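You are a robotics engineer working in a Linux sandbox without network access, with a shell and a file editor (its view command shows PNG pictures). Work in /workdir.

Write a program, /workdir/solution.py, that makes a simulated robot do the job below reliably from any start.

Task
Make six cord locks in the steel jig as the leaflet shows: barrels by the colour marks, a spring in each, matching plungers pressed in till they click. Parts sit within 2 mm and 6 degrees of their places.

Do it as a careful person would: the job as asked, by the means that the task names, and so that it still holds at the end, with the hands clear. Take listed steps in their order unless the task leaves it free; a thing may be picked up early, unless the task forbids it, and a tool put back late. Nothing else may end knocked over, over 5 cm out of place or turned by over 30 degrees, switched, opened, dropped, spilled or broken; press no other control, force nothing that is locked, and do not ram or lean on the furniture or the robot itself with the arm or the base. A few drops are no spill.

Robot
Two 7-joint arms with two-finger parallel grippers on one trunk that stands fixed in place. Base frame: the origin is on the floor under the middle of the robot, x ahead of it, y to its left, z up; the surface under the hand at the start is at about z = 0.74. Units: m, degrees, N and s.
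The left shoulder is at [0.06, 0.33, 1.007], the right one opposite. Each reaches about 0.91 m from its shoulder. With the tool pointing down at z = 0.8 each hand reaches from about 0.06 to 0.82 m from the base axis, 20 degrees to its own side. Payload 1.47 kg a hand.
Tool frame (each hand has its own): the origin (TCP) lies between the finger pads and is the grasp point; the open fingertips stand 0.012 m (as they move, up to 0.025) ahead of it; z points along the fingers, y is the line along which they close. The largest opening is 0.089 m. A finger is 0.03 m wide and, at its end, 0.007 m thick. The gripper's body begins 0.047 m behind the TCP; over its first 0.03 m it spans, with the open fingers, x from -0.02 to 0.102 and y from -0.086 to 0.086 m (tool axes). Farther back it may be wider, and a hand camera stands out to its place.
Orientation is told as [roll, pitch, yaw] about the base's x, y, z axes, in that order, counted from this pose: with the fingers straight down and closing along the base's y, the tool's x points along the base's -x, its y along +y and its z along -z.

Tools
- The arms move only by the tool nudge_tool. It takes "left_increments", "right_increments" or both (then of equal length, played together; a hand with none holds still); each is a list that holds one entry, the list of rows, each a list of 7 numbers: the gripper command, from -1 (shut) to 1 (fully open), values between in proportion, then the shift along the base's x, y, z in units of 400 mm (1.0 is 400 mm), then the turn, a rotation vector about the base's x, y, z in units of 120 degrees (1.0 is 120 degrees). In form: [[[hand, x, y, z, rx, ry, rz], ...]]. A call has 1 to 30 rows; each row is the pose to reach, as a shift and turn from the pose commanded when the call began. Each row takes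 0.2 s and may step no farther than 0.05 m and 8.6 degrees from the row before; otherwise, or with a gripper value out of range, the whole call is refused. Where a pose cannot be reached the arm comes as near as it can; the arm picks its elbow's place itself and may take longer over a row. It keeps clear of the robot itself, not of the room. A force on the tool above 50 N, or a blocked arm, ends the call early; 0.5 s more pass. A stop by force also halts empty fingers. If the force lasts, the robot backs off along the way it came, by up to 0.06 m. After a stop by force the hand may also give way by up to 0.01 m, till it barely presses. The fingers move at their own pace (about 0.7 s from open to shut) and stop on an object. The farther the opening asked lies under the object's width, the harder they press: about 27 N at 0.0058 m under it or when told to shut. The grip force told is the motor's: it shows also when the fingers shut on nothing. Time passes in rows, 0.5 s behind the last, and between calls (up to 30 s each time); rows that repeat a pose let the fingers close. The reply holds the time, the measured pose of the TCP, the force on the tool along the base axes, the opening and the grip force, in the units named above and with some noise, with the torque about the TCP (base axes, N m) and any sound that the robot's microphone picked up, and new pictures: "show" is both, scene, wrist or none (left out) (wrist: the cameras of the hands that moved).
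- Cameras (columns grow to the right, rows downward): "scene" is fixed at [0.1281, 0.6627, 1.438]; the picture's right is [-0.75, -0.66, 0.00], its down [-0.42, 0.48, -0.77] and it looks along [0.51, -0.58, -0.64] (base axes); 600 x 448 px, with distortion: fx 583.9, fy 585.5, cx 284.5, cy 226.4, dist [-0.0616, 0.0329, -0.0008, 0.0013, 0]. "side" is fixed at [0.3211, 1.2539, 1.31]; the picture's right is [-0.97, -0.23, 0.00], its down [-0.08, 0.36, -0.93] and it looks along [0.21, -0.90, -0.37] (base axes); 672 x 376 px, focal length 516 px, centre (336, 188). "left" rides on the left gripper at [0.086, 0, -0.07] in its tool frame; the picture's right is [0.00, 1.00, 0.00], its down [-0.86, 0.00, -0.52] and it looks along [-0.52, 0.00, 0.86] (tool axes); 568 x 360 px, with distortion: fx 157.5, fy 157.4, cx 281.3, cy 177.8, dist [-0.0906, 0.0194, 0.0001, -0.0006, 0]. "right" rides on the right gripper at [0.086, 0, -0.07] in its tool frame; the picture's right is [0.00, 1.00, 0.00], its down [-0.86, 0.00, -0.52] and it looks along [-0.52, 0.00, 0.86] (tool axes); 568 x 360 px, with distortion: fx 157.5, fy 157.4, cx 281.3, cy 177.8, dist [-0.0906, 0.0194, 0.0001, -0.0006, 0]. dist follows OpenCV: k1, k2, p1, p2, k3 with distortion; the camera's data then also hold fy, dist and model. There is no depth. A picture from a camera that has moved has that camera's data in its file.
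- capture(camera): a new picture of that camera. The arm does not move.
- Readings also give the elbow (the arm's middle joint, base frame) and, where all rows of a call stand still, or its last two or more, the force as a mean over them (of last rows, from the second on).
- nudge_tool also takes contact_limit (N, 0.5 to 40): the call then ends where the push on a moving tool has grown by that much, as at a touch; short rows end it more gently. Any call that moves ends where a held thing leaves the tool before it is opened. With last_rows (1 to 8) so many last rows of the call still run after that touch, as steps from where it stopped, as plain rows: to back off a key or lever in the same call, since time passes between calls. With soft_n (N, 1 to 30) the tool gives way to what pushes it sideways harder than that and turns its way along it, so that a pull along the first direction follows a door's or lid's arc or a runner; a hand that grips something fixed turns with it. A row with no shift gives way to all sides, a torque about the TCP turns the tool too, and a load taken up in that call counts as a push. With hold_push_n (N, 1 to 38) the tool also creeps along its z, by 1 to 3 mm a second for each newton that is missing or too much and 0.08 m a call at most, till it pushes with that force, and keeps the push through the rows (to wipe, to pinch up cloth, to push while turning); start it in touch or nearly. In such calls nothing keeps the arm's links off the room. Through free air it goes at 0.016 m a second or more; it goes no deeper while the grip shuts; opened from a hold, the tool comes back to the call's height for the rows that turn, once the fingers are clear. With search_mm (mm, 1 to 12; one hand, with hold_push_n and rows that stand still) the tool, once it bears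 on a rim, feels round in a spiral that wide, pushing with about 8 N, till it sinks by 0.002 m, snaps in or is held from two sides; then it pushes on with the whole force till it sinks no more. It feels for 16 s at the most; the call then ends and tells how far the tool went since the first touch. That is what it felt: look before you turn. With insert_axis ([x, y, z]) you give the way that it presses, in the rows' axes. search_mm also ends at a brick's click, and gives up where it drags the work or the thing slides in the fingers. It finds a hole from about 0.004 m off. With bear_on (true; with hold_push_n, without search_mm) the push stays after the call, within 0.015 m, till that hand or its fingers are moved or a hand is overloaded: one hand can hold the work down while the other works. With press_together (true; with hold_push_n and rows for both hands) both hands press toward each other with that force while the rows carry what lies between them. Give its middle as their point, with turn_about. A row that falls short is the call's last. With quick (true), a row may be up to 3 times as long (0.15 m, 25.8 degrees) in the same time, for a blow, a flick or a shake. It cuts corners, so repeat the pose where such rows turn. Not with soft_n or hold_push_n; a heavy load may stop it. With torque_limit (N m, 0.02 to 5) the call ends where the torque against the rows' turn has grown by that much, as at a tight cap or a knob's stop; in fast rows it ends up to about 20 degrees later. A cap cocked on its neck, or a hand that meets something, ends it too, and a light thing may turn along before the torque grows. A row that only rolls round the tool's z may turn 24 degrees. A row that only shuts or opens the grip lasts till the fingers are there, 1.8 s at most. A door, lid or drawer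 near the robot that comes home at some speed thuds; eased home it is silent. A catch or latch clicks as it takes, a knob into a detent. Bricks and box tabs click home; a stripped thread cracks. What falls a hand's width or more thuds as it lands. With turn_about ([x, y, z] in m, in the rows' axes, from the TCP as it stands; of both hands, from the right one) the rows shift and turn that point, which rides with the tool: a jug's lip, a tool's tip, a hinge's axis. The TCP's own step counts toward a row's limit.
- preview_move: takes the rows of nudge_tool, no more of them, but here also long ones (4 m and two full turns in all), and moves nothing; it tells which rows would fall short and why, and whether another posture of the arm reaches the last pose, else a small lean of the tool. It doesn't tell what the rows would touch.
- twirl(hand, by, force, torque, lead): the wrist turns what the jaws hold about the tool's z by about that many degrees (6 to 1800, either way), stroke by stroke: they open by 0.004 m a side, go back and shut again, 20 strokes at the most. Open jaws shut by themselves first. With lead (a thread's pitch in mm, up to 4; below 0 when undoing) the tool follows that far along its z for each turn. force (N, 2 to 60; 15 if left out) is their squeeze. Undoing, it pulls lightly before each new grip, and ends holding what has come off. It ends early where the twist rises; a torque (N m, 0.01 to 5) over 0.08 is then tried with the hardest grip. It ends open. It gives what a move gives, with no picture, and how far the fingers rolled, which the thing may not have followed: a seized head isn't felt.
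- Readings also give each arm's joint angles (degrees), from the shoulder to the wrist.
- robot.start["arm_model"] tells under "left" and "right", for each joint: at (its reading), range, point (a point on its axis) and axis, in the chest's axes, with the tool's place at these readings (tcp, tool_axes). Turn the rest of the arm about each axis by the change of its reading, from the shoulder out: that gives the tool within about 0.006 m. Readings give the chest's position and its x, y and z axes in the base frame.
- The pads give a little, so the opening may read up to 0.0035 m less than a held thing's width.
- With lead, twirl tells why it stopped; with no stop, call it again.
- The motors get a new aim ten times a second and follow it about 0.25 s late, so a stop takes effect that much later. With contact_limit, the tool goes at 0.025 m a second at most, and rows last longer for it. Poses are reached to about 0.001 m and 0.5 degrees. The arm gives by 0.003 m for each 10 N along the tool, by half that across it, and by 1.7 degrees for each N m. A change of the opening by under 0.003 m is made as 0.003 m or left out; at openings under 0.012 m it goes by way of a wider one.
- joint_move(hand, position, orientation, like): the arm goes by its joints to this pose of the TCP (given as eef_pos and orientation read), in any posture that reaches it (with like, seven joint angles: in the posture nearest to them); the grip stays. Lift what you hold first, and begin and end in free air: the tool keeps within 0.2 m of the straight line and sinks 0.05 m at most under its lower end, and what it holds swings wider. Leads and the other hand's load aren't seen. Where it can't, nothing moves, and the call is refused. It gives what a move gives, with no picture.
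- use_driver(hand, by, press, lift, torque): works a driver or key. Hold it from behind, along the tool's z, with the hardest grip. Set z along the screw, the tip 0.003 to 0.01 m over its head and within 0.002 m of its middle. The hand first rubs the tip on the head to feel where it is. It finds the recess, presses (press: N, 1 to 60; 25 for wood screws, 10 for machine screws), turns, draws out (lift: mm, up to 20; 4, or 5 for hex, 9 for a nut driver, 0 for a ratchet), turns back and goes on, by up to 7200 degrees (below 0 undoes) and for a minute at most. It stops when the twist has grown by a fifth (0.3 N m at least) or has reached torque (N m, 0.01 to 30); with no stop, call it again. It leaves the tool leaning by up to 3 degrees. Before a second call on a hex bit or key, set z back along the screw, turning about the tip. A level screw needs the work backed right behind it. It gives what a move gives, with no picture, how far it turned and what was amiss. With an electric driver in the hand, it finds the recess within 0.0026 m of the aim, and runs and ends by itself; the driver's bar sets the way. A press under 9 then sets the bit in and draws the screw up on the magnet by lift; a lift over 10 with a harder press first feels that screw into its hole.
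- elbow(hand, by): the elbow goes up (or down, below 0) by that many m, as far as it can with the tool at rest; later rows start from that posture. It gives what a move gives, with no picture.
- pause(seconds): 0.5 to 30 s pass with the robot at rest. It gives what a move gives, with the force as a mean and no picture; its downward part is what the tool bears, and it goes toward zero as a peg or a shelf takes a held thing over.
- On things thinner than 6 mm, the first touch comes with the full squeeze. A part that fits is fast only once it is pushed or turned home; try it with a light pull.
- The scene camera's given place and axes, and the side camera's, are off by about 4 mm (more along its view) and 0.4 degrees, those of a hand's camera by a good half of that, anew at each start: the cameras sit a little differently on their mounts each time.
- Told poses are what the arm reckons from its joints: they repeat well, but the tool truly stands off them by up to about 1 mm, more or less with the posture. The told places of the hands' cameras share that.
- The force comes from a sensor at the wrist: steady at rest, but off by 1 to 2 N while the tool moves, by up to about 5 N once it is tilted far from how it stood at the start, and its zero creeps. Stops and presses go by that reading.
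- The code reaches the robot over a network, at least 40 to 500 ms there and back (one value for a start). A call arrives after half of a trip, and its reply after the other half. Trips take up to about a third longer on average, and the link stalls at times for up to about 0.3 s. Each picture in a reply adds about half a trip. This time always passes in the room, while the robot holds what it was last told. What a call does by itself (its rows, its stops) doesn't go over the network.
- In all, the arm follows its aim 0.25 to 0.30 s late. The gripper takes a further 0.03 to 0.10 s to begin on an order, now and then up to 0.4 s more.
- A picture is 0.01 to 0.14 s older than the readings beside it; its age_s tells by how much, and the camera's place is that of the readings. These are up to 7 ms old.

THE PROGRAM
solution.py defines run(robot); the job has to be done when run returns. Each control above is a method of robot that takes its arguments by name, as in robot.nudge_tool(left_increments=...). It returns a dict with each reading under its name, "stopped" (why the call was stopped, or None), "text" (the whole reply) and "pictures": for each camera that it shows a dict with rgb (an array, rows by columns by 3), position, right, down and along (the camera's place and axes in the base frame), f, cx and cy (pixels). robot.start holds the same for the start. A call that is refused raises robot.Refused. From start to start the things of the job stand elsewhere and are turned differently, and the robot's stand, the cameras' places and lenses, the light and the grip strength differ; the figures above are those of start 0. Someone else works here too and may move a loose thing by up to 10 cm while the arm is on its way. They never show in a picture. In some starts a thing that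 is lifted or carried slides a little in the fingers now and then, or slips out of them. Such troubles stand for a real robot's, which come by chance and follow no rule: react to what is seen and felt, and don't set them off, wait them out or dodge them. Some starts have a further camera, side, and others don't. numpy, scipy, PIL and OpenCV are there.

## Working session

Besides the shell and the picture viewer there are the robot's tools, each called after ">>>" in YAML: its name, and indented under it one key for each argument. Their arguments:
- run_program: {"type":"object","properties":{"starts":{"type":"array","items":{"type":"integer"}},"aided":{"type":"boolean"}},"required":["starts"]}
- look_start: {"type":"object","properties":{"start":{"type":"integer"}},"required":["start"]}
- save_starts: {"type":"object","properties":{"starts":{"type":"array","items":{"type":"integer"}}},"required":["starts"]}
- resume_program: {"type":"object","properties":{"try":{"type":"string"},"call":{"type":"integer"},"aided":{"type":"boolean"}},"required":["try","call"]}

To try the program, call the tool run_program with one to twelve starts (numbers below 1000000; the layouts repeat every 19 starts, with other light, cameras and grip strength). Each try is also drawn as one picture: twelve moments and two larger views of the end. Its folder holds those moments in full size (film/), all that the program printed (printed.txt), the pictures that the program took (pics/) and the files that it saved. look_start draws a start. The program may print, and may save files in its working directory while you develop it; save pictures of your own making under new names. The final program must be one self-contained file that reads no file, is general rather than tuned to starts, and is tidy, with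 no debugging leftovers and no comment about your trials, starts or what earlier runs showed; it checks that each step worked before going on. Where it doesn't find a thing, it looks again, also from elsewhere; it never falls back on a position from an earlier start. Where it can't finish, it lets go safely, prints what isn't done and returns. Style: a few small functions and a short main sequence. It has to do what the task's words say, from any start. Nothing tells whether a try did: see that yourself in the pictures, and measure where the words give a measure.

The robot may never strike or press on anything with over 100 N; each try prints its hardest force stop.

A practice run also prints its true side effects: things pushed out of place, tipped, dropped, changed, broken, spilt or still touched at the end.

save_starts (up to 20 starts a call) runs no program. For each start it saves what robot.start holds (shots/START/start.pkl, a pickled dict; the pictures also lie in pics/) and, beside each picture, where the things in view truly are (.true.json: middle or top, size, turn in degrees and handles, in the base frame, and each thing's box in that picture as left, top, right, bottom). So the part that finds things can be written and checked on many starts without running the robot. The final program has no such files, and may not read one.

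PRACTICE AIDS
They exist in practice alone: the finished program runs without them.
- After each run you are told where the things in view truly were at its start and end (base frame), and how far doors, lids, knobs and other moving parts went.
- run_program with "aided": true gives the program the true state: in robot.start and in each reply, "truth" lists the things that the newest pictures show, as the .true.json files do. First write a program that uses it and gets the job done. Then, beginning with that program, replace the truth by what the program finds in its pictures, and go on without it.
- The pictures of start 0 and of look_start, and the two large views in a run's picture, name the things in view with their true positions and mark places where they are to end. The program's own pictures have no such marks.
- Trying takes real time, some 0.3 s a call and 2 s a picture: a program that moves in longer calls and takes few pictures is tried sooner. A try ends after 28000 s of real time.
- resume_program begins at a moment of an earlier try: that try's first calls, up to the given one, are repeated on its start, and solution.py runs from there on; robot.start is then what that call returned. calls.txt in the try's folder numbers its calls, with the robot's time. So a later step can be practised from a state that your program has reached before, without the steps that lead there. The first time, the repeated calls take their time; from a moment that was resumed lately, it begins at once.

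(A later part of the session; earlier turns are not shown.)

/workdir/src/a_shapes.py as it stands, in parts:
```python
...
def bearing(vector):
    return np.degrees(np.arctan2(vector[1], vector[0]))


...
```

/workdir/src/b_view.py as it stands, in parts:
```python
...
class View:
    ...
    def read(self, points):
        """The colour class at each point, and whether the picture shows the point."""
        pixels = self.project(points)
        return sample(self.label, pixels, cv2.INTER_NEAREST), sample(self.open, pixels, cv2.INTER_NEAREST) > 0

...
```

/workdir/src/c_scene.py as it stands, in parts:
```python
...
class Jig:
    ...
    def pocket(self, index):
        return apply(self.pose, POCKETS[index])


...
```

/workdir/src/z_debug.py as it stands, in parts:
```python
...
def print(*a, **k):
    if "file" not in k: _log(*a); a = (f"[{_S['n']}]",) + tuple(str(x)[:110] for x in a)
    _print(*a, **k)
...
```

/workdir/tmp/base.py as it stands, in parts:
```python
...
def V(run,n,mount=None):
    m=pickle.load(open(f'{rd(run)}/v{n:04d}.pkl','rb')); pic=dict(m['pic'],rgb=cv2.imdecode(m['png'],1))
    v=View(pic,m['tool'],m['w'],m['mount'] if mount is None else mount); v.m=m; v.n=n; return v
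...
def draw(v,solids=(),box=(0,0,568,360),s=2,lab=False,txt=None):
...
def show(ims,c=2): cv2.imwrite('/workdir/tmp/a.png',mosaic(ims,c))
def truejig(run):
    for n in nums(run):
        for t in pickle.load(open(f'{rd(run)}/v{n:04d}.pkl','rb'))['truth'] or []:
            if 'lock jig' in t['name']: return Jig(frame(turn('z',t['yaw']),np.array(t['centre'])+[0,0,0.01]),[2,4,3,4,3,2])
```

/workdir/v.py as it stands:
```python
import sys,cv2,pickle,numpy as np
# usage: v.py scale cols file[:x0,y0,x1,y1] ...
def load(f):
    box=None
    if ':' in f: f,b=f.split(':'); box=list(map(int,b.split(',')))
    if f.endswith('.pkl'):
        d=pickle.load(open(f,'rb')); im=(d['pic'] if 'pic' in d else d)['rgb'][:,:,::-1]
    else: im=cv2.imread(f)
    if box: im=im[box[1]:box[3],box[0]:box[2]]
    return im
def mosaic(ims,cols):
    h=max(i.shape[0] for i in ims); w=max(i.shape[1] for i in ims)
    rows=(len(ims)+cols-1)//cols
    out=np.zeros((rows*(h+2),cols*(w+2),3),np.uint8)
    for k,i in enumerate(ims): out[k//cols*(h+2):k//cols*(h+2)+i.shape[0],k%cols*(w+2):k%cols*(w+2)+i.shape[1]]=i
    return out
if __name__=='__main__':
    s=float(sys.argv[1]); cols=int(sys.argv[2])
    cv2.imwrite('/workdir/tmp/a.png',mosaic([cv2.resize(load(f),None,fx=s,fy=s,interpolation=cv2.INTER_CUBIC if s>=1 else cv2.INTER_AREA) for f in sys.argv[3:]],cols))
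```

```bash
cd /workdir && cat src/e_plan.py src/f_job.py src/z_debug.py
```

```text
# ---------------------------------------------------------------- choosing grips

PLAY = 9 * MM
TILTS = range(-10, 61, 10)


class Relief:
    """The heights of the things on the table, to keep a hand off them."""

    def __init__(self, heights, solids):
        for solid in solids:
            heights = np.where(footprint(solid), np.maximum(heights, np.float32(solid[:, 2].max())), heights)
        self.tight, self.roomy = cv2.dilate(heights, disc(1)), cv2.dilate(heights, disc(3))

    def crowding(self, aim, opening):
        """Nothing where the hand has room, something where it has little, infinite where it would touch."""
        points = apply(tool_pose(aim), np.vstack(fingers(round(opening, 3)) + [BODY]))
        if (lookup(self.tight, points) > points[:, 2]).any():
            return np.inf
        return 2.0 * (lookup(self.roomy, points) > points[:, 2]).any()


def headings(part):
    """The headings at which level jaws lie flat against the part."""
    if part.kind is SPRING and part.upright:
        return list(range(0, 360, 15))
    axes = part.pose[:3, :2 if part.kind is SPRING else 3].T
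    return [bearing(axis) + side for axis in axes if abs(axis[2]) < 0.3 for side in (90, -90)]


def pinch(part, heading, tilt):
    """The aim at which the pads hold the part where it is to be pinched, and its width between them."""
    points, axes = apply(part.pose, part.kind.points), tool_pose((0, 0, 0, heading, tilt))[:3, :3]
    across, spot = points @ axes[:, 1], apply(part.pose, UP * part.kind.grip)
    spot += axes[:, 1] * ((across.max() + across.min()) / 2 - spot @ axes[:, 1])
    depth = min(spot[2] - points[:, 2].min() - 1.5 * MM, part.kind.depth)
    inset = depth / (abs(axes[2, 0]) + abs(axes[2, 2]))
    on_pad = (np.sign(tilt) * (inset - 15 * MM), 0, reach_of_tips(np.ptp(across)) - inset)
    return np.array([*(spot - axes @ on_pad), heading, tilt]), np.ptp(across)


def aim_for(load, middle, heading, tilt):
    """The aim that brings the middle of a held part to this point."""
    return np.array([*(middle - tool_pose((0, 0, 0, heading, tilt))[:3, :3] @ load.place), heading, tilt])


def in_hand(part, aim):
    return replace(part, pose=np.linalg.inv(tool_pose(aim)) @ part.pose, surface=-np.inf)


@dataclass(eq=False)
class Way:
    """A way to stand over something with a hand."""
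    cost: float
    arm: Arm
    aim: np.ndarray


def cheapest(ways):
    return min((way for way in ways if way and way.cost < np.inf), key=lambda way: way.cost, default=None)


class Planner:
    """Weighs the ways to take one part and to put it somewhere; doubt blurs the costs, to vary a second try."""

    def __init__(self, relief, doubt):
        self.relief, self.doubt = relief, doubt

    def way(self, arm, aim, width, extra=0):
        cost = arm.strain(aim) + extra + self.doubt * np.random.rand()
        if cost < np.inf:
            cost += self.relief.crowding(aim, width + PLAY)
        return Way(cost, arm, arm.unwound(aim))

    def grips(self, arms, part):
        """The ways to take the part, cheapest first, each with the part as it would sit in the hand, and its width."""
        found = []
        for heading, tilt in product(headings(part), TILTS):
            aim, width = pinch(part, heading, tilt)
            found += [(self.way(arm, aim, width), in_hand(part, aim), width) for arm in arms]
        return sorted((entry for entry in found if entry[0].cost < np.inf), key=lambda entry: entry[0].cost)

    def into(self, arm, load, width, tilt, jig, pocket):
        """The best way to bring an upright part to its place in the jig."""
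        middle = np.append(jig.pocket(pocket)[:2], load.kind.seat)
        if load.kind is SPRING:
            turns = [(angle, abs(np.sin(np.radians(angle)))) for angle in range(0, 360, 30)]
        else:
            turns = [(angle + 90 * (width > 22 * MM), 0) for angle in (0, 180)]
        return cheapest(self.way(arm, aim_for(load, middle, bearing(jig.pose[:, 0]) + angle, tilt), width, extra)
                        for angle, extra in turns)

    def onto(self, arm, load, width, tilt, spots):
        """The best way to set a part down on one of these spots: upright, or else a step nearer to that."""
        up = tool_pose((0, 0, 0, 0, tilt))[:3, :3] @ load.pose[:3, 2]
        lean, slack = np.degrees(np.arctan2(up[0], up[2])), load.kind.lean
        if up[2] < -0.7:
            swings = [(80, 5), (-80, 5)]
        elif abs(up[1]) > 0.7:
            swings = [(0, 12)]
        else:
            swings = [(lean, 0), (lean - np.sign(lean) * slack, 1.5)] + [(0, 12)] * int(abs(lean) > 60)
        ways = []
        for (swing, extra), heading, spot in product(swings, range(0, 360, 45), spots):
            axes = tool_pose((0, 0, 0, heading, tilt + swing))[:3, :3]
            pose = resting(load.kind, axes @ load.pose[:3, :3], spot, TABLE)
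            aim = aim_for(load, pose[:3, 3], heading, tilt + swing)
            drop = max(TABLE + 1.5 * MM - aim[2] - (fingers(round(width, 3))[0] @ axes[2]).min(), 0)
            if drop < (5 * MM if extra < 5 else 15 * MM):
                ways.append(self.way(arm, raised(aim, drop), width, extra + drop / 0.003 + 2 * pose[0, 2]))
        return cheapest(ways)


# ---------------------------------------------------------------- the workplace

class Bench:
    """The two arms, and what is known of the things on the table."""

    def __init__(self, robot):
        self.arms = [Arm(robot, "right"), Arm(robot, "left")]
        self.jig, self.board, self.parts, self.heights = None, [], [], np.full(CELLS, TABLE, np.float32)
        self.progress = [0] * len(POCKETS)   # how many of the stages each pocket is through
        self.troubles = 0

    def fitted(self, kind, pocket):
        """A part as it sits in this pocket."""
        middle = {BARREL: BARREL.seat, SPRING: BARREL_TOP - 19 * MM, PLUNGER: PLUNGER.seat - MM}[kind]
        pose = frame(self.jig.pose[:3, :3], np.append(self.jig.pocket(pocket)[:2], middle))
        return Part(kind, self.colour_for(kind, pocket), pose, JIG_TOP)

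    def colour_for(self, kind, pocket):
        return WIRE if kind is SPRING else self.jig.colours[pocket]

    def locks(self):
        return [solid for pocket, count in enumerate(self.progress) for kind in STAGES[:count]
                for solid in self.fitted(kind, pocket).solids]

    def fixtures(self):
        return [apply(self.jig.pose, JIG)] + self.board + self.locks() if self.jig else []

    def solids(self, without=None):
        return self.fixtures() + [solid for part in self.parts if part is not without for solid in part.solids]

    def relief(self, without=None):
        return Relief(self.heights, self.solids(without))

    def floors_at(self, point):
        """The levels on which a part can rest at this point."""
        if any(lookup(~grown(~footprint(board), 3), point) for board in self.board):
            return SLOT_FLOOR, BOARD_TOP
        return (JIG_TOP, POCKET_FLOOR) if lookup(footprint(apply(self.jig.pose, JIG)), point) else (TABLE,)

    def spots(self):
        """A few clear places that both arms reach."""
        room = cv2.distanceTransform(np.uint8(self.relief().tight < TABLE + MM), cv2.DIST_L2, 3) * CELL
        places = box(range(360, 561, 20), range(-160, 261, 20), [0])
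        chosen = []
        for place in sorted(places, key=lambda p: 0.2 * apart(p, (0.45, 0.03)) - min(lookup(room, p), 0.09)):
            if lookup(room, place) > 0.03 and all(apart(place, other) > 0.07 for other in chosen):
                chosen.append(place)
        return chosen[:3]

    def travel(self, arm, aim):
        """Bring a hand over an aim and down to it, with the other hand out of the way."""
        for other in self.arms:
            if other is not arm and apart(other.aim, other.home) > 0.01:
                self.travel(other, other.home)
        relief = self.relief()
        route = [raised(end, max(CRUISE - end[2], 0)) for end in (arm.aim, aim)]
        if any(relief.crowding(step, arm.opening) for step in np.linspace(*route, 12)[1:-1]):
            route[1:1] = [np.array([min(end[0], 0.58), *end[1:]]) for end in route]
        arm.go(*route, aim)

    def photograph(self, arm):
        """Four pictures over this arm's half of the table; after trouble from somewhat other places."""
        views, arm.opening = [], OPEN
        aside = np.random.uniform(-0.04, 0.04, 2) * (self.troubles > 0)
        near, far = (0.21, 0.47) if arm.sign > 0 else (-0.03, -0.27)
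        for x, y, tilt in ((0.4, far, 10), (0.64, far, 30), (0.64, near, 30), (0.4, near, 10)):
            self.travel(arm, np.array([x - abs(aside[0]), y + aside[1], 0.87, 0, tilt]))
            views.append(arm.look())
        error = mount_error(views, arm.width)
        arm.mount = arm.mount @ error
        for view in views:
            view.pose = view.pose @ error
        return views

    def survey(self):
        """Find the jig, the board, the loose parts and all that is in the way."""
        views = self.photograph(self.arms[0]) + self.photograph(self.arms[1])
        jig = find_jig(views)
        if jig is None:
            raise Trouble("the jig isn't to be seen")
        self.jig, self.board, self.parts = jig, find_board(views), []
        hidden = self.locks() + [apply(jig.pose, mark) for mark in MARKS]
        bulk = opened(clutter(views, self.fixtures()) > TABLE + MM, disc(7)) > 0
        self.parts += find_parts(views, COLOURS, self.floors_at, hidden, ~grown(~bulk, 10))
        bulk = opened(clutter(views, self.solids()) > TABLE + MM, disc(5)) > 0
        self.parts += find_parts(views, [WIRE], self.floors_at, hidden, grown(bulk, 1) | footprint(apply(jig.pose, JIG)))
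        self.heights = clutter(views, self.solids())


# ---------------------------------------------------------------- the steps

def lookout(arm, aim, point, relief):
    """An aim turned like this one from which the camera looks straight down on the point, or as nearly as it can."""
    over = np.append(point[:2] - (tool_pose(aim)[:3, :3] @ CAMERA)[:2], aim[2:])
    height = CRUISE - (0 if arm.load else 0.014)
    for share in (1, 0.7, 0.4, 0):
        trial = np.array([*(aim + share * (over - aim))[:2], height, *aim[3:]])
        if arm.strain(trial) < np.inf and relief.crowding(trial, arm.opening) < np.inf:
            break
    return trial


def choose(bench, kind):
    """The next part to take, the way to take it, and its pocket; None for a pocket means a clear spot."""
    pockets = [i for i, count in enumerate(bench.progress) if count == STAGES.index(kind)]
    wanted = [part for part in bench.parts if part.kind is kind
              and part.colour in [bench.colour_for(kind, pocket) for pocket in pockets]]
    wanted.sort(key=lambda part: (not part.upright, apart(part.place, bench.jig.pose[:, 3])))
    doubt = min(bench.troubles, 4) * 0.5
    for part, pocket in product(wanted, pockets):
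        free = all(apart(other.place, bench.jig.pocket(pocket)) > 0.024 for other in bench.parts if other is not part)
        if part.upright and part.colour == bench.colour_for(kind, pocket) and free:
            planner = Planner(bench.relief(part), doubt)
            way = best_grip(planner.grips(bench.arms, part), lambda *held: planner.into(*held, bench.jig, pocket))
            if way:
                return part, way, pocket
    near = [part.place for part in wanted] + [bench.jig.pocket(pocket) for pocket in pockets]
    blocking = [part for part in bench.parts if part not in wanted and any(apart(part.place, p) < 0.04 for p in near)]
    spots = bench.spots()
    for part in wanted + blocking:
        planner = Planner(bench.relief(part), doubt)
        way = best_grip(planner.grips(bench.arms, part), lambda *held: planner.onto(*held, spots))
        if way:
            return part, way, None
    raise Trouble(f"no {kind.name} is in sight that a hand can take")


def best_grip(grips, put):
    """The grip that costs least together with the way to put the part down."""
    best = None
    for way, load, width in grips:
        if best and way.cost > best.cost:
            break
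        then = put(way.arm, load, width, way.aim[4])
        if then:
            best = cheapest([best, replace(way, cost=way.cost + then.cost)])
    return best


def take(bench, part, way):
    """Look at the part from close by and lift it; False if it turns out to need another grip."""
    arm, (heading, tilt) = way.arm, way.aim[3:]
    arm.opening = pinch(part, heading, tilt)[1] + PLAY
    bench.travel(arm, lookout(arm, way.aim, part.place, bench.relief()))
    views = [arm.look()]
    bench.travel(arm, raised(way.aim, 0.03))
    views.append(arm.look())
    seen = identify(views, part.colour, part.place, bench.floors_at(part.place))
    bench.parts.remove(part)
    if not convincing(seen):
        raise Trouble(f"the {part.kind.name} is no longer where it was")
    bench.parts.append(seen)
    turned = min((wrapped(other - heading) for other in headings(seen)), key=abs)
    if seen.kind is not part.kind or seen.pose[:3, 2] @ part.pose[:3, 2] < 0.9 or abs(turned) > 20:
        return False
    aim, width = pinch(seen, heading + turned, tilt)
    arm.go(np.array([*aim[:2], arm.aim[2], *aim[3:]]))
    if arm.lower(aim[2], 4, 0.005) > 3 * MM:
        raise Trouble(f"the fingers met something on the way down to the {part.kind.name}")
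    arm.grip(0)
    if not width - 4.5 * MM < arm.width < width + 1.5 * MM:
        arm.grip(width + PLAY)
        raise Trouble(f"the fingers shut to {arm.width / MM:.1f} mm on the {part.kind.name}")
    load = in_hand(seen, aim)
    load.pose[:3, 3] = apply(np.linalg.inv(arm.tool), seen.place) * (1, 0, 1) + load.place * (0, 1, 0)
    arm.load = load
    bench.parts.remove(seen)
    arm.rise(0.03)
    return True


def check_grip(arm):
    if arm.width < 5 * MM:
        name, arm.load = arm.load.kind.name, None
        raise Trouble(f"the {name} has slipped out of the fingers")


def let_go(arm):
    arm.grip(arm.width + PLAY)
    arm.load = None
    arm.rise(0.03)


def set_down(bench, arm):
    """Put the held part on a clear spot, upright if that can be done."""
    check_grip(arm)
    way = Planner(bench.relief(), 0).onto(arm, arm.load, arm.width, arm.aim[4], bench.spots())
    if way is None:
        raise Trouble("there is no clear spot to set the part down")
    bench.travel(arm, raised(way.aim, 0.03))
    check_grip(arm)
    arm.lower(way.aim[2] - 1 * MM, 3, 0.003)
    part = replace(arm.held, surface=TABLE)
    let_go(arm)
    bench.parts.append(part)


def insert(bench, arm, pocket):
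    """Bring the held part to its place in the jig and let it go there."""
    check_grip(arm)
    kind, tilt, relief = arm.load.kind, arm.aim[4], bench.relief()
    way = Planner(relief, 0).into(arm, arm.load, arm.width, tilt, bench.jig, pocket)
    if way is None:
        raise Trouble("the pocket can't be reached with this grip")
    bench.travel(arm, lookout(arm, way.aim, bench.jig.pocket(pocket), relief))
    check_grip(arm)
    jig = bench.jig.seen_in([arm.look()])
    if jig is None:
        raise Trouble("the jig is no longer where it was")
    heading = way.aim[3] + wrapped(bearing(jig.pose[:, 0]) - bearing(bench.jig.pose[:, 0]))
    bench.jig = jig
    aim = aim_for(arm.load, np.append(jig.pocket(pocket)[:2], kind.seat), heading, tilt)
    bench.travel(arm, raised(aim, 0.02))
    check_grip(arm)
    beyond = 0 if kind is SPRING else 3 * MM
    short = arm.lower(aim[2] - beyond, 4, 0.002) - beyond
    if short > 2 * MM and kind is not SPRING:
        short = arm.lower(aim[2] - 2 * beyond, 11, 0.001) - 2 * beyond
    if short > 3.5 * MM:
        raise Trouble(f"the {kind.name} stops {short / MM:.1f} mm short of its seat")
    let_go(arm)
    if kind is PLUNGER:
        press(bench, arm, pocket)
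    bench.travel(arm, lookout(arm, aim, jig.pocket(pocket), relief))
    if not in_place(bench, arm.look(), kind, pocket):
        raise Trouble(f"the {kind.name} isn't to be seen in pocket {pocket + 1}")
    bench.progress[pocket] += 1


def press(bench, arm, pocket):
    """Press the plunger in with the shut fingertips till it clicks."""
    top = np.append(bench.jig.pocket(pocket)[:2], PLUNGER.seat + 14 * MM)
    edge = np.array([-15 * MM * np.sign(round(arm.aim[4] / 10)), 0, reach_of_tips(0)])
    aim = np.append(top - tool_pose(arm.aim)[:3, :3] @ edge, arm.aim[3:])
    arm.grip(0)
    for force in (22, 30, 38):
        arm.go(raised(aim, 0.006))
        arm.lower(aim[2] - force * 0.8 * MM - 0.004, force, 0.002)
        clicked = "snap" in arm.reply["text"]
        arm.rise(0.04)
        if clicked:
            return
    raise Trouble(f"the plunger in pocket {pocket + 1} doesn't click")


def in_place(bench, view, kind, pocket):
    jig = bench.jig.seen_in([view]) or bench.jig
    return contents(view, frame(jig.pose[:3, :3], jig.pocket(pocket)), jig.colours[pocket]) == STAGES.index(kind) + 1


def recover(bench):
    """Get the hands empty and clear, and look the table over afresh."""
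    for arm in bench.arms:
        arm.rise(max(CRUISE - arm.aim[2], 0))
        if arm.load:
            set_down(bench, arm)
    bench.survey()


def complete(bench, kind):
    """Put a part of this kind into every pocket; whether that was done."""
    unsure = bench.jig is None
    for _ in range(60):
        try:
            if unsure:
                recover(bench)
                unsure = False
            if min(bench.progress) > STAGES.index(kind):
                return True
            part, way, pocket = choose(bench, kind)
            if take(bench, part, way):
                set_down(bench, way.arm) if pocket is None else insert(bench, way.arm, pocket)
        except Trouble as trouble:
            print("Trouble:", trouble)
            bench.troubles, unsure = bench.troubles + 1, True
            if bench.troubles > 12:
                break
    return False


def run(robot):
    bench = Bench(robot)
    for kind in STAGES:
        if not complete(bench, kind):
            print(f"Not done: the {kind.name}s")
            break
    for arm in bench.arms:
        bench.travel(arm, arm.home)


# ======== development logging (not part of the final program)
import pickle as _pk, time as _tm, traceback as _tb
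_LOG = open("log.txt", "w")
_S = dict(n=0, truth=None, t0=_tm.time(), view=0)
def _log(*a):
    print(f"[{_S['n']}]", *a, file=_LOG, flush=True)
def _mm(p): return np.round(np.asarray(p)[:3] * 1000, 1).tolist()
def _aim(a): return _mm(a) + np.round(a[3:]).tolist()
def _part(p): return "None" if p is None else f"{p.kind.name}{p.colour}@{_mm(p.place)} up={np.round(p.pose[:3,2],2).tolist()} yaw={bearing(p.pose[:,0]):.0f}"
def _true(p, kind=None):
    T = [t for t in _S["truth"] or [] if (kind or "l") in t["name"] and "jig" not in t["name"]]
    if not T: return ""
    t = min(T, key=lambda t: np.linalg.norm(np.array(t["centre"]) - p))
    return f"TRUE {t['name'][:4]}{t['name'][-7:]} d={_mm(np.array(t['centre']) - p)} yaw={t['yaw']} tilt={t['tilt']}"
class _Robot:
    def __init__(s, r): s.r, s.Refused, s.start = r, r.Refused, r.start
    def __getattr__(s, name):
        def f(**k):
            _S["n"] += 1
            t = _tm.time(); r = getattr(s.r, name)(**k); _S[name] = _S.get(name, 0) + _tm.time() - t
            if r.get("truth"): _S["truth"] = r["truth"]
            extra = [l[:150] for l in r["text"].split("\n") if not l.startswith(("left_", "right_", "chest", "time_s", "truth", "picture")) and l.strip()
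                     and "changed by as much" not in l and "joints allow" not in l]
            if extra and name != "capture": _log("   reply:", extra)
            return r
        return f
_look = Arm.look
def _l(self):
    r = self.robot.capture(camera=self.side); pic = r["pictures"][self.side]
    meta = dict(pic={k: v for k, v in pic.items() if k != "rgb"}, tool=self.tool, w=self.width, mount=self.mount, side=self.side, truth=r.get("truth"),
                load=None if not self.load else (self.load.kind.name, self.load.colour, self.load.pose), png=cv2.imencode(".png", pic["rgb"])[1])
    _pk.dump(meta, open(f"v{_S['n']:04d}.pkl", "wb"))
    if self.load and r.get("truth"): _log("   in hand", _true(self.held.place, self.load.kind.name), "w", round(self.width * 1000, 1))
    return View(pic, self.tool, self.width, self.mount)
Arm.look = _l
def _wrap(owner, name, after):
    old = getattr(owner, name) if owner else globals()[name]
    def new(*a, **k):
        r = old(*a, **k); after(r, *a, **k); return r
    setattr(owner, name, new) if owner else globals().__setitem__(name, new)
def _survey(r, b):
    _log("survey jig", _mm(b.jig.pose[:, 3]), round(bearing(b.jig.pose[:, 0]), 1), b.jig.colours, "board", len(b.board), "progress", b.progress,
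         {k.name: sum(p.kind is k for p in b.parts) for k in STAGES}, "mounts", [_mm(a.mount[:, 3]) for a in b.arms])
    _log("   ", "; ".join(f"{p.kind.name[0]}{p.colour}{'' if p.upright else 'L'}({p.place[0]*1000:.0f},{p.place[1]*1000:.0f})" for p in b.parts))
    cv2.imwrite(f"h{_S['n']:04d}.png", np.uint8(np.sqrt((b.relief().tight - TABLE).clip(0) / 0.3) * 255)[::-1, ::-1])
_wrap(Bench, "survey", _survey)
_wrap(None, "choose", lambda r, b, k: _log("CHOOSE", _part(r[0]), r[1].arm.side, _aim(r[1].aim), f"cost {r[1].cost:.1f} pocket", r[2]))
_wrap(None, "identify", lambda r, views, *a, **k: len(views) <= 3 and _log("   seen", _part(r), f"q={r.quality:.2f} " + _true(r.place, r.kind.name) if r else ""))
_wrap(Arm, "lower", lambda r, a, h, f, p: _log(f"   lower f={f} short={r*1000:.1f}", _aim(a.aim), "F", a.reply[a.side + "_force"], "stop" if a.reply["stopped"] else "", "w", round(a.width * 1000, 1)))
_wrap(None, "in_place", lambda r, b, v, k, i: _log("   in_place", r, k.name, i, _true(b.fitted(k, i).place, k.name)))
_print = print
def print(*a, **k):
    if "file" not in k: _log(*a); a = (f"[{_S['n']}]",) + tuple(str(x)[:110] for x in a)
    _print(*a, **k)
_run = run
def run(robot):
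    try: _run(_Robot(robot))
    except Exception: _log(_tb.format_exc()); raise
    print("calls", _S["n"], "real s", round(_tm.time() - _S["t0"]), "moves", round(_S["nudge_tool"]), "pics", round(_S["capture"]))
```

```bash
cd /workdir && cat lg.sh tmp/base.py tmp/t13.py tmp/t14.py; ls runs runs/008_start12 | head -60
```

```text
#!/bin/bash
# lg.sh run from to [width]
awk -F'[][]' -v a=$2 -v b=$3 '$2>=a && $2<=b' /workdir/runs/$1*/log.txt | grep -v "^\[[0-9]*\]     [bsp][0-9]" | sed 's/\.0\b//g; s/, /,/g; s/   */ /g' | cut -c1-${4:-170}
import sys,glob,re,pickle,time; sys.path.insert(0,'/workdir')
for _f in sorted(glob.glob('/workdir/src/[a-y]_*.py')): exec(compile(open(_f).read(),_f,'exec'))
from v import mosaic
np.set_printoptions(precision=2,suppress=True,linewidth=170,legacy='1.25')
PAL=np.array([[255,0,255],[0,150,0],[255,0,0],[255,255,0],[0,0,255],[40,40,40],[220,220,220],[0,255,255]])
KN={k.name:k for k in STAGES}
def rd(run): return glob.glob(f'/workdir/runs/{run}*')[0]
def V(run,n,mount=None):
    m=pickle.load(open(f'{rd(run)}/v{n:04d}.pkl','rb')); pic=dict(m['pic'],rgb=cv2.imdecode(m['png'],1))
    v=View(pic,m['tool'],m['w'],m['mount'] if mount is None else mount); v.m=m; v.n=n; return v
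def nums(run): return sorted(int(f[-8:-4]) for f in glob.glob(f'{rd(run)}/v*.pkl'))
def loglines(run,key): return [(int(l[1:l.index(']')]),l.strip()) for l in open(f'{rd(run)}/log.txt') if key in l and l[0]=='[']
def draw(v,solids=(),box=(0,0,568,360),s=2,lab=False,txt=None):
    im=v.rgb
    if lab: im=PAL[v.label]*(0.5+0.5*v.open[...,None])
    im=np.clip((np.clip(im[box[1]:box[3],box[0]:box[2],::-1],0,255)/255.)**0.75*255,0,255).astype(np.uint8)
    im=cv2.resize(im,None,fx=s,fy=s,interpolation=cv2.INTER_CUBIC if not lab else cv2.INTER_NEAREST)
    for so in solids:
        uv=(v.project(so)-box[:2]+0.5)*s-0.5
        cv2.polylines(im,[cv2.convexHull(np.int32(np.clip(uv,-5000,5000)*16))],True,(255,0,255),1,cv2.LINE_AA,4)
    cv2.putText(im,txt or str(v.n),(2,12),0,0.45,(255,255,255),1,cv2.LINE_AA)
    return im
def crop(v,p,r=30,s=3,solids=(),**k):
    c=np.clip(v.project(np.array(p)).astype(int),r,(568-r,360-r)); return draw(v,solids,(c[0]-r,c[1]-r,c[0]+r,c[1]+r),s,**k)
def show(ims,c=2): cv2.imwrite('/workdir/tmp/a.png',mosaic(ims,c))
def truejig(run):
    for n in nums(run):
        for t in pickle.load(open(f'{rd(run)}/v{n:04d}.pkl','rb'))['truth'] or []:
            if 'lock jig' in t['name']: return Jig(frame(turn('z',t['yaw']),np.array(t['centre'])+[0,0,0.01]),[2,4,3,4,3,2])
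exec(open('/workdir/tmp/base.py').read())
def surveyviews(run,n):
    ns=[k for k in nums(run) if k<=n][-8:]; vs=[V(run,k) for k in ns]
    for g in (vs[:4],vs[4:]):
        e=mount_error(g,g[0].m['w'])
        for v in g: v.pose=v.pose@e
    return vs
def resurvey(run,n,progress):
    vs=surveyviews(run,n); b=Bench.__new__(Bench); b.progress=progress; b.arms=[0,1]; b.photograph=lambda a:vs[4*a:4*a+4]; b.survey(); return b,vs
def short(b): return "; ".join(f"{p.kind.name[0]}{p.colour}{'' if p.upright else 'L'}({p.place[0]*1000:.0f},{p.place[1]*1000:.0f})" for p in b.parts)
if __name__=='__main__':
    b,vs=resurvey('008_start17',177,[1,1,1,0,1,1]); print(short(b))
    p=np.array([0.77,0.196,0.749]); r=identify(vs,BLUE,p,(TABLE,)); print(r[0].kind.name,r[0].pose,r[1])
    vv=sorted(vs,key=lambda v:v.slant(p))[:2]
    ims=[crop(v,p,50,3,r[0].solids,lab=l) for v in vv for l in (False,True)]
    H=np.uint8(np.sqrt((b.relief().tight - TABLE).clip(0) / 0.3) * 255)[::-1, ::-1]
    ims.append(cv2.cvtColor(H[20:320,200:500],cv2.COLOR_GRAY2BGR))
    top=cv2.imread('tmp/b.png')[:906]
    im=mosaic(ims,5); top=cv2.resize(top,None,fx=.75,fy=.75,interpolation=cv2.INTER_AREA)
    out=np.zeros((top.shape[0]+im.shape[0],im.shape[1],3),np.uint8); out[:top.shape[0],:top.shape[1]]=top; out[top.shape[0]:]=im; cv2.imwrite('tmp/a.png',out)
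__name__='x'
exec(open('/workdir/tmp/t13.py').read())
def truths(vs):
    T={}
    for v in vs:
        for t in v.m['truth'] or []: T[(t['name'],tuple(t['centre']))]=t
    return list(T.values())
for arg in sys.argv[1:]:
    run,ks=arg.split(':'); S=loglines(run,'survey jig')
    for k in map(int,ks.split(',')):
        n,l=S[k]; prog=eval(l[l.index('progress')+9:l.index('{')]); t0=time.time()
        b,vs=resurvey(run,n,prog); T=truths(vs); o=[]
        sp=[t for t in T if 'spring' in t['name'] and t['centre'][2]<0.76]
        for t in sp:
            m=[p for p in b.parts if p.kind is SPRING and apart(p.place,t['centre'])<0.008]
            o.append(f"{m[0].quality:.2f}{'' if m[0].upright==(t['tilt']<5) else '!'}/{apart(m[0].place,t['centre'])*1000:.0f}" if m else f"MISS{t['centre'][:2]}")
        fp=[f"({p.place[0]*1000:.0f},{p.place[1]*1000:.0f}){p.quality:.2f}" for p in b.parts if p.kind is SPRING and all(apart(p.place,t['centre'])>=0.008 for t in sp)]
        col=[p for p in b.parts if p.kind is not SPRING]
        print(run,n,f'{time.time()-t0:.0f}s','b',sum(p.kind is BARREL for p in col)+sum(x>0 for x in prog),'p',sum(p.kind is PLUNGER for p in col)+sum(x>2 for x in prog),'qmin %.2f'%min(p.quality for p in col),'|',*o,'| FP',*fp,flush=True)
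runs:
002_start0
003_start18
004_start18
005_start18
006_start10
006_start12
006_start17
006_start4
007_start18
008_start0
008_start12
008_start17
008_start4

runs/008_start12:
calls.txt
film
film.png
h0021.png
h0090.png
h0182.png
h0206.png
h0230.png
h0320.png
h0343.png
h0366.png
h0389.png
h0435.png
h0463.png
h0489.png
h0537.png
log.txt
pics
printed.txt
solution.py
v0006.pkl
v0008.pkl
v0010.pkl
v0012.pkl
v0015.pkl
v0017.pkl
v0019.pkl
v0021.pkl
v0023.pkl
v0025.pkl
v0031.pkl
v0037.pkl
v0039.pkl
v0041.pkl
v0047.pkl
v0053.pkl
v0055.pkl
v0057.pkl
v0063.pkl
v0075.pkl
v0077.pkl
v0079.pkl
v0081.pkl
v0084.pkl
```

View /workdir/start0/pics/000_scene.png

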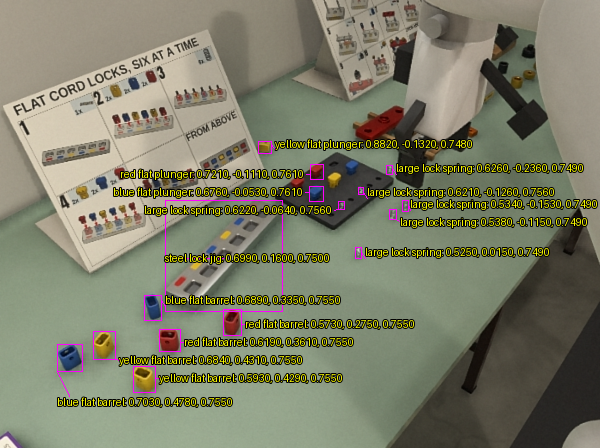

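```bash
cd /workdir && for r in 008_start12 008_start0 008_start4 008_start17 007; do echo == $r; grep -n "short of its seat" runs/$r*/log.txt | head -5; done; ./lg.sh 008_start12 22 75 200; grep -n "" runs/008_start12/calls.txt | sed -n 60,72p | cut -c1-200
```

```text
== 008_start12
21:[66] Trouble: the barrel stops 5.9 mm short of its seat
== 008_start0
29:[84] Trouble: the barrel stops 7.6 mm short of its seat
51:[155] Trouble: the barrel stops 7.1 mm short of its seat
== 008_start4
== 008_start17
== 007
100:[97] Trouble: the barrel stops 6.1 mm short of its seat
134:[133] Trouble: the barrel stops 6.6 mm short of its seat
168:[169] Trouble: the barrel stops 6.5 mm short of its seat
202:[205] Trouble: the barrel stops 6.7 mm short of its seat
236:[241] Trouble: the barrel stops 6.5 mm short of its seat
[25] seen barrel4@[712.9,371,754.7] up=[0,0,1] yaw=170 q=0.89 TRUE blue barrel d=[0.1,0,0.3] yaw=170 tilt=0
[27] lower f=4 short=0 [712.9,371,777.1,80,0] F [-0.1,0.2,0] w 35.6
[31] in hand TRUE blue barrel d=[-0.5,-0.3,0.1] yaw=67 tilt=0 w 26
[33] lower f=4 short=2.3 [536.9,189.5,787,-23,-0] F [0.1,0.1,0.2] stop w 26
[37] in_place True barrel 1 TRUE blue barrel d=[0.1,0.5,0] yaw=67 tilt=0
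[37] CHOOSE barrel4@[655.6,418.5,754.9] up=[0,0,1] yaw=86 left [655.6,418.5,777.2,-4,0] cost 0 pocket 3
[41] seen barrel4@[655.4,418.6,754.8] up=[0,-0,1] yaw=85 q=0.84 TRUE blue barrel d=[0.6,0.4,0.2] yaw=84 tilt=0
[43] lower f=4 short=0 [655.4,418.6,777.1,-5,0] F [0,0,0.1] w 35.2
[47] in hand TRUE blue barrel d=[0.7,0.2,0.2] yaw=67 tilt=0 w 26
[49] lower f=4 short=2.4 [570.4,270.9,786.7,-23,0] F [0,-0.1,0.2] stop w 26
[53] in_place True barrel 3 TRUE blue barrel d=[0.5,0.1,0] yaw=67 tilt=0
[53] CHOOSE barrel2@[464.6,433,754.8] up=[0,0,1] yaw=-2 left [464.6,433,777.3,-2,0] cost 0.8 pocket 0
[57] seen barrel2@[464.3,433.1,754.8] up=[0,0,1] yaw=-5 q=0.86 TRUE red barrel d=[0.7,-0.1,0.2] yaw=174 tilt=0
[59] lower f=4 short=0 [464.3,433.1,777.3,-5,0] F [-0.3,0,0] w 27.2
[63] in hand TRUE red barrel d=[-0.9,-0.4,0.2] yaw=-112 tilt=1 w 18
[65] lower f=4 short=9.2 [520.2,148.7,794.2,68,0] F [0,0.5,0.2] stop w 18
[66] lower f=11 short=11.9 [520.2,148.7,793.9,68,0] F [0,0.4,-0.3] stop w 18
[66] Trouble: the barrel stops 5.9 mm short of its seat
[70] lower f=3 short=0.3 [380.3,-0.1,777.3,-45,0] F [0,0,-0.1] w 18
60:60 133.8 s nudge_tool
61:61 135.2 s nudge_tool
62:62 139.3 s nudge_tool
63:63 139.8 s capture
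64:64 142.7 s nudge_tool
65:65 145.6 s nudge_tool
66:66 148.1 s nudge_tool
67:67 149.4 s nudge_tool
68:68 151.2 s nudge_tool
69:69 156.6 s nudge_tool
70:70 159.8 s nudge_tool
71:71 161.6 s nudge_tool
72:72 163.1 s nudge_tool
```

```bash
cd /workdir && for r in 007 008_start12 008_start0 008_start4 008_start17; do echo == $r; grep -A1 "in hand TRUE.*barrel" runs/$r*/log.txt | grep -v "^--" | sed 's/\.0\b//g; s/, /,/g; s/   */ /g' | cut -c1-110 | paste - - | cut -c1-190 | head -14; done
```

```text
== 007
[31] in hand TRUE red barrel d=[-0.1,0.4,0.6] yaw=-16 tilt=0 w 18	[32] reply: ["left joints allow a turn about the tool's z of: [190,-220]"]
[47] in hand TRUE blue barrel d=[-0.2,0.2,0.8] yaw=163 tilt=1 w 18	[48] reply: ["left joints allow a turn about the tool's z of: [190,-220]"]
[63] in hand TRUE red barrel d=[-0.2,-0.2,-0.1] yaw=-17 tilt=0 w 18	[64] reply: ["left joints allow a turn about the tool's z of: [150,-240]"]
[79] in hand TRUE blue barrel d=[0.3,-0.1,-0.3] yaw=163 tilt=0 w 18	[80] reply: ["left joints allow a turn about the tool's z of: [160,-230]"]
[95] in hand TRUE yell barrel d=[-0.4,0.2,0.6] yaw=163 tilt=0 w 18	[96] reply: ["left joints allow a turn about the tool's z of: [200,-220]"]
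[131] in hand TRUE yell barrel d=[1.3,-1.3,-0.6] yaw=-16 tilt=0 w 18	[132] reply: ["left joints allow a turn about the tool's z of: [200,-180]"]
[167] in hand TRUE yell barrel d=[1.1,-0.5,0.4] yaw=-17 tilt=0 w 18	[168] reply: ["left joints allow a turn about the tool's z of: [200,-180]"]
[203] in hand TRUE yell barrel d=[1.3,-0.9,0.6] yaw=-17 tilt=0 w 18	[204] reply: ["left joints allow a turn about the tool's z of: [200,-180]"]
[239] in hand TRUE yell barrel d=[1,-0.3,-0.3] yaw=-16 tilt=0 w 18	[240] reply: ["left joints allow a turn about the tool's z of: [200,-140]"]
[275] in hand TRUE yell barrel d=[1,-0.4,-0.3] yaw=-17 tilt=0 w 18	[276] reply: ["left joints allow a turn about the tool's z of: [200,-150]"]
[291] in hand TRUE yell barrel d=[0.5,-0.6,0.9] yaw=164 tilt=0 w 18	[292] reply: ["left joints allow a turn about the tool's z of: [200,-170]"]
== 008_start12
[31] in hand TRUE blue barrel d=[-0.5,-0.3,0.1] yaw=67 tilt=0 w 26	[33] lower f=4 short=2.3 [536.9,189.5,787,-23,-0] F [0.1,0.1,0.2] stop w 26
[47] in hand TRUE blue barrel d=[0.7,0.2,0.2] yaw=67 tilt=0 w 26	[49] lower f=4 short=2.4 [570.4,270.9,786.7,-23,0] F [0,-0.1,0.2] stop w 26
[63] in hand TRUE red barrel d=[-0.9,-0.4,0.2] yaw=-112 tilt=1 w 18	[65] lower f=4 short=9.2 [520.2,148.7,794.2,68,0] F [0,0.5,0.2] stop w 18
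[100] in hand TRUE red barrel d=[0.7,-0,-0.3] yaw=-112 tilt=0 w 26	[102] lower f=4 short=2.3 [520.1,149.2,786.8,-23,0] F [-0.2,-0.1,0.3] stop w 26
[116] in hand TRUE yell barrel d=[0.3,1.2,0.4] yaw=68 tilt=0 w 18	[118] lower f=4 short=1.7 [553.6,230.1,786.7,67,0] F [-0.1,0.5,0.4] stop w 18
[132] in hand TRUE red barrel d=[-0.8,0.1,-0.8] yaw=68 tilt=4 w 26	[134] lower f=4 short=3.2 [607.3,350.4,789.6,-23,10] F [0.3,0.3,0.8] stop w 26
[148] in hand TRUE yell barrel d=[-0.3,-1.3,0.4] yaw=68 tilt=1 w 18	[150] lower f=4 short=2.2 [585.9,308.2,789.5,-113,10] F [-0.2,0.2,0.2] stop w 18
== 008_start0
[31] in hand TRUE red barrel d=[0.6,1.3,0.3] yaw=102 tilt=0 w 26	[33] lower f=4 short=2.2 [718.9,51.9,788.6,12,10] F [-1.2,0.8,3.9] w 26
[47] in hand TRUE blue barrel d=[0.3,0.3,0.1] yaw=-78 tilt=0 w 17.9	[49] lower f=4 short=8.7 [706.3,94.9,793.3,-79,0] F [0,0,0.1] stop w 17.9
[64] in hand TRUE red barrel d=[1.3,1.2,0.2] yaw=-78 tilt=0 w 26	[66] lower f=4 short=9.7 [670.5,266.4,793.9,12,-0] F [0,-0.1,0] stop w 26
[81] in hand TRUE yell barrel d=[-0.5,3.4,-0.4] yaw=-78 tilt=0 w 17.9	[83] lower f=4 short=10.4 [697.6,136,795,-78,-0] F [0.7,-1.5,0.6] stop w 17.9
[118] in hand TRUE yell barrel d=[0.7,0.8,0.5] yaw=102 tilt=0 w 17.9	[120] lower f=4 short=2.1 [697,137.2,787.1,-79,0] F [0.2,-0.4,0.5] stop w 17.9
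[134] in hand TRUE yell barrel d=[0.2,0.1,0.1] yaw=-78 tilt=0 w 17.9	[136] lower f=4 short=2.2 [679.2,223.4,787.2,-79,0] F [0.2,-0.3,0.4] stop w 17.9
[152] in hand TRUE blue barrel d=[0.7,0.4,-0.3] yaw=101 tilt=0 w 17.9	[154] lower f=4 short=10.1 [688.1,180.6,795.2,-79,-0] F [-0.1,-0.7,-0.1] stop w 17.9
[189] in hand TRUE blue barrel d=[0.4,-0.1,0.5] yaw=103 tilt=0 w 17.9	[191] lower f=4 short=2 [687.8,180.2,786.4,-79,-0] F [0.2,-0.1,0.5] stop w 17.9
== 008_start4
[32] in hand TRUE blue barrel d=[-0,-1,0.6] yaw=-18 tilt=0 w 26.1	[34] lower f=4 short=2 [578.2,83,788.2,-109,10] F [-0.1,0,0.1] stop w 26.1
[48] in hand TRUE red barrel d=[0.3,-0.8,0.4] yaw=160 tilt=1 w 18	[50] lower f=4 short=1.9 [538.1,100.9,786.7,-19,0] F [0.1,0.3,0.5] stop w 18
[64] in hand TRUE red barrel d=[-0.2,-0.2,0.2] yaw=161 tilt=1 w 18	[66] lower f=4 short=1.8 [747.8,29.4,790.3,-19,20] F [-0.4,-0.2,3] w 18
[80] in hand TRUE yell barrel d=[0.5,-1.9,0.3] yaw=160 tilt=0 w 18	[82] lower f=4 short=2.4 [623,72,790.5,-19,20] F [0.2,-0.1,0.6] stop w 18
[96] in hand TRUE yell barrel d=[0.8,-0.8,0.4] yaw=-19 tilt=0 w 18	[98] lower f=4 short=2 [709,42.6,788.9,-19,10] F [-0.7,0,3.1] w 18
[112] in hand TRUE blue barrel d=[0.6,-0.1,0.1] yaw=161 tilt=0 w 18	[114] lower f=4 short=1.9 [662.8,58.1,786.1,-19,0] F [-0.9,0.1,3.3] w 18
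== 008_start17
[31] in hand TRUE red barrel d=[0.9,0,-0.2] yaw=34 tilt=0 w 26	[33] lower f=4 short=2.3 [528.7,-6.8,786.2,-57,0] F [-0.4,-0.2,0.8] stop w 26
[47] in hand TRUE yell barrel d=[0.7,-0.6,0.3] yaw=34 tilt=0 w 26	[49] lower f=4 short=8.8 [602.3,41.3,793.2,-56,0] F [-0.4,-0.2,-0.1] stop w 26
[119] in hand TRUE red barrel d=[0.7,0.1,0.3] yaw=33 tilt=0 w 18	[121] lower f=4 short=2.3 [712.3,114.2,786.9,34,-0] F [-0.2,0,0.7] stop w 18
[135] in hand TRUE blue barrel d=[0.6,0.5,0.3] yaw=34 tilt=0 w 18	[137] lower f=4 short=2.1 [565.7,17,786.8,34,-0] F [-0.1,-0.3,1.1] stop w 18
[151] in hand TRUE yell barrel d=[0.6,0.6,0] yaw=33 tilt=0 w 18	[153] lower f=4 short=2.3 [678.8,92.3,789.7,34,10] F [0,0.1,1.1] stop w 18
```

```bash
cd /workdir && cat > tmp/t20.py <<'E'
exec(open('/workdir/tmp/base.py').read())
v=V('008_start12',63); print(v.m['truth'][0] if v.m['truth'] else None)
j=truejig('008_start12')
print(j.pocket(0), bearing(j.pose[:,0]))
ims=[draw(v,box=(184,100,384,320),s=4)]
v2=V('008_start12',53); ims.append(draw(v2,box=(184,100,384,320),s=4))
show(ims,2)
E
python3 tmp/t20.py
```

```text
{'name': 'steel lock jig', 'centre': [0.568, 0.248, 0.75], 'size': [0.276, 0.062, 0.02], 'yaw': 67.0, 'tilt': 0, 'foot_top_z': [0.74, 0.76]}
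[0.52 0.15 0.76] 67.0
```

View /workdir/tmp/a.png

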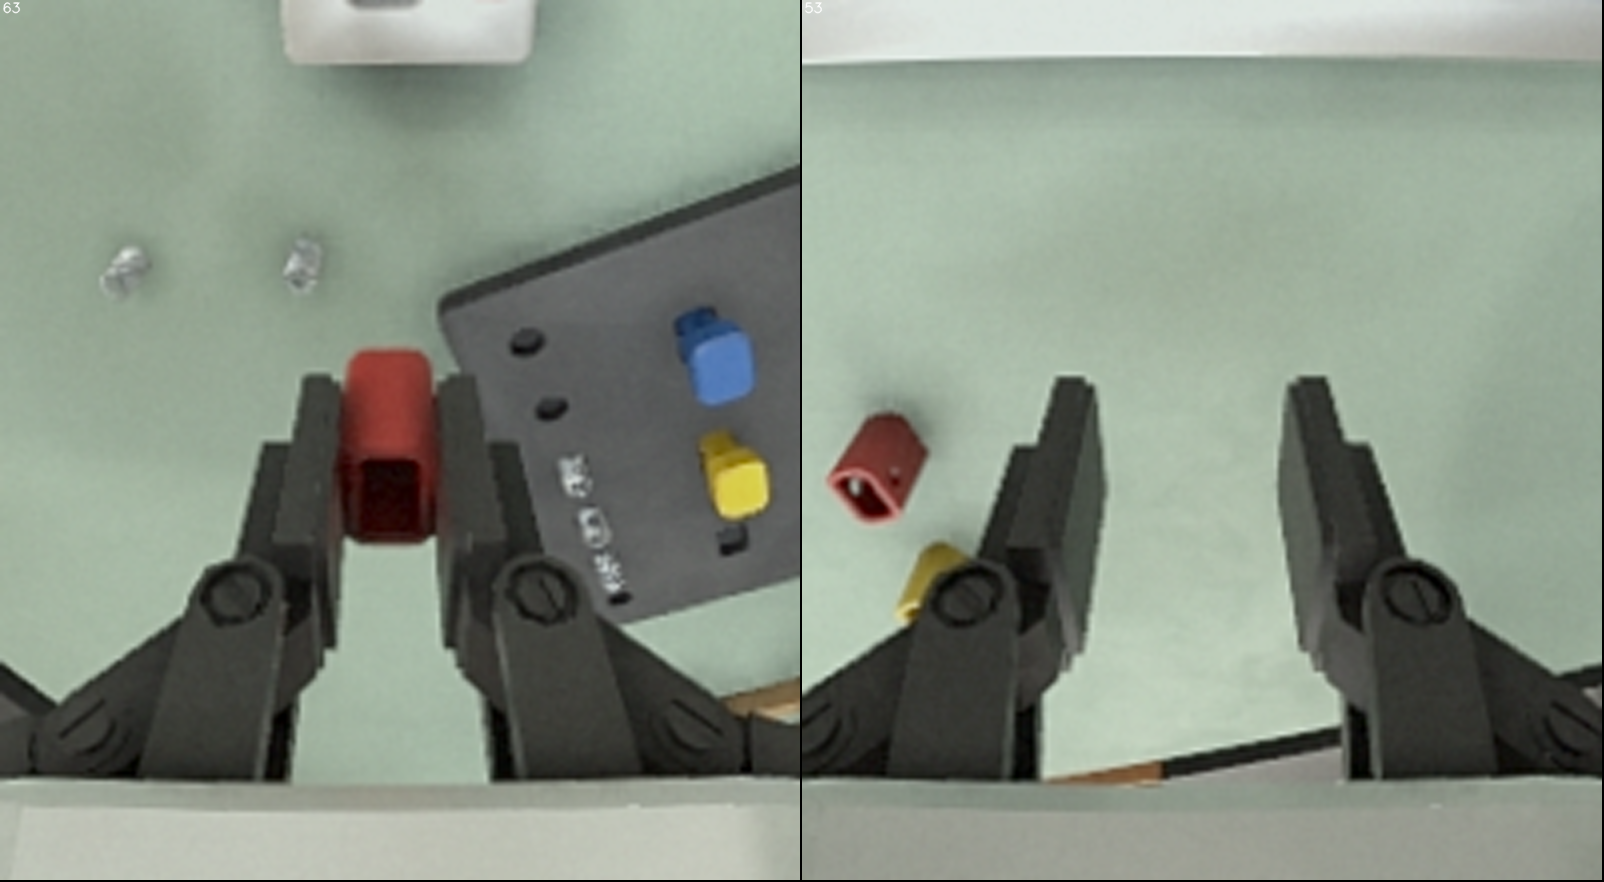

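```bash
cd /workdir && cp solution.py tmp/solution_008.py && cat > solution.py <<'E'
import numpy as np
def run(robot):
    S = dict(r=robot.start)
    def pos(): return np.array(S['r']['left_eef_pos'])
    def rows(sh, **k):
        R = [[-1, *(np.array(s) / 0.4), 0, 0, 0] for s in sh]
        t0 = S['r']['time_s']
        S['r'] = robot.nudge_tool(left_increments=[R], **k)
        return S['r']['time_s'] - t0
    def goto(p):
        d = p - pos(); rows([d * f for f in (0.5, 1, 1)])
    def rep(tag, dt):
        ex = [l[:170] for l in S['r']['text'].split('\n') if not l.startswith(('left_', 'right_', 'chest', 'time_s', 'truth', 'picture')) and l.strip() and 'joints allow' not in l and 'changed by' not in l]
        print(tag, f"{dt:.1f}s", np.round((pos() - p0) * 1000, 1).tolist(), S['r']['left_force'], ex if tag[0] in 'SH' else '')
    p0 = pos(); print(p0)
    for off in ([0, 0], [2, 0], [-2, 1], [0, -3]):
        for mode in 'SO':
            goto(p0 + [*(np.array(off) / 1000), -0.005])
            dt = rows([[0, 0, -0.002 * k] for k in range(1, 10)], contact_limit=3); rep(f'touch {off}', dt)
            if mode == 'S':
                dt = rows([[0, 0, 0]] * 3, hold_push_n=9, search_mm=5, insert_axis=[0, 0, -1]); rep('Search', dt)
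            else:
                d = pos()[2] - 0.784
                dt = rows([[0, 0, -d * k / 8] for k in range(1, 9)], soft_n=1, contact_limit=12); rep('soft', dt)
            rows([[0, 0, 0.006], [0, 0, 0.012], [0, 0, 0.018]])
E
```

```text
(no output)
```

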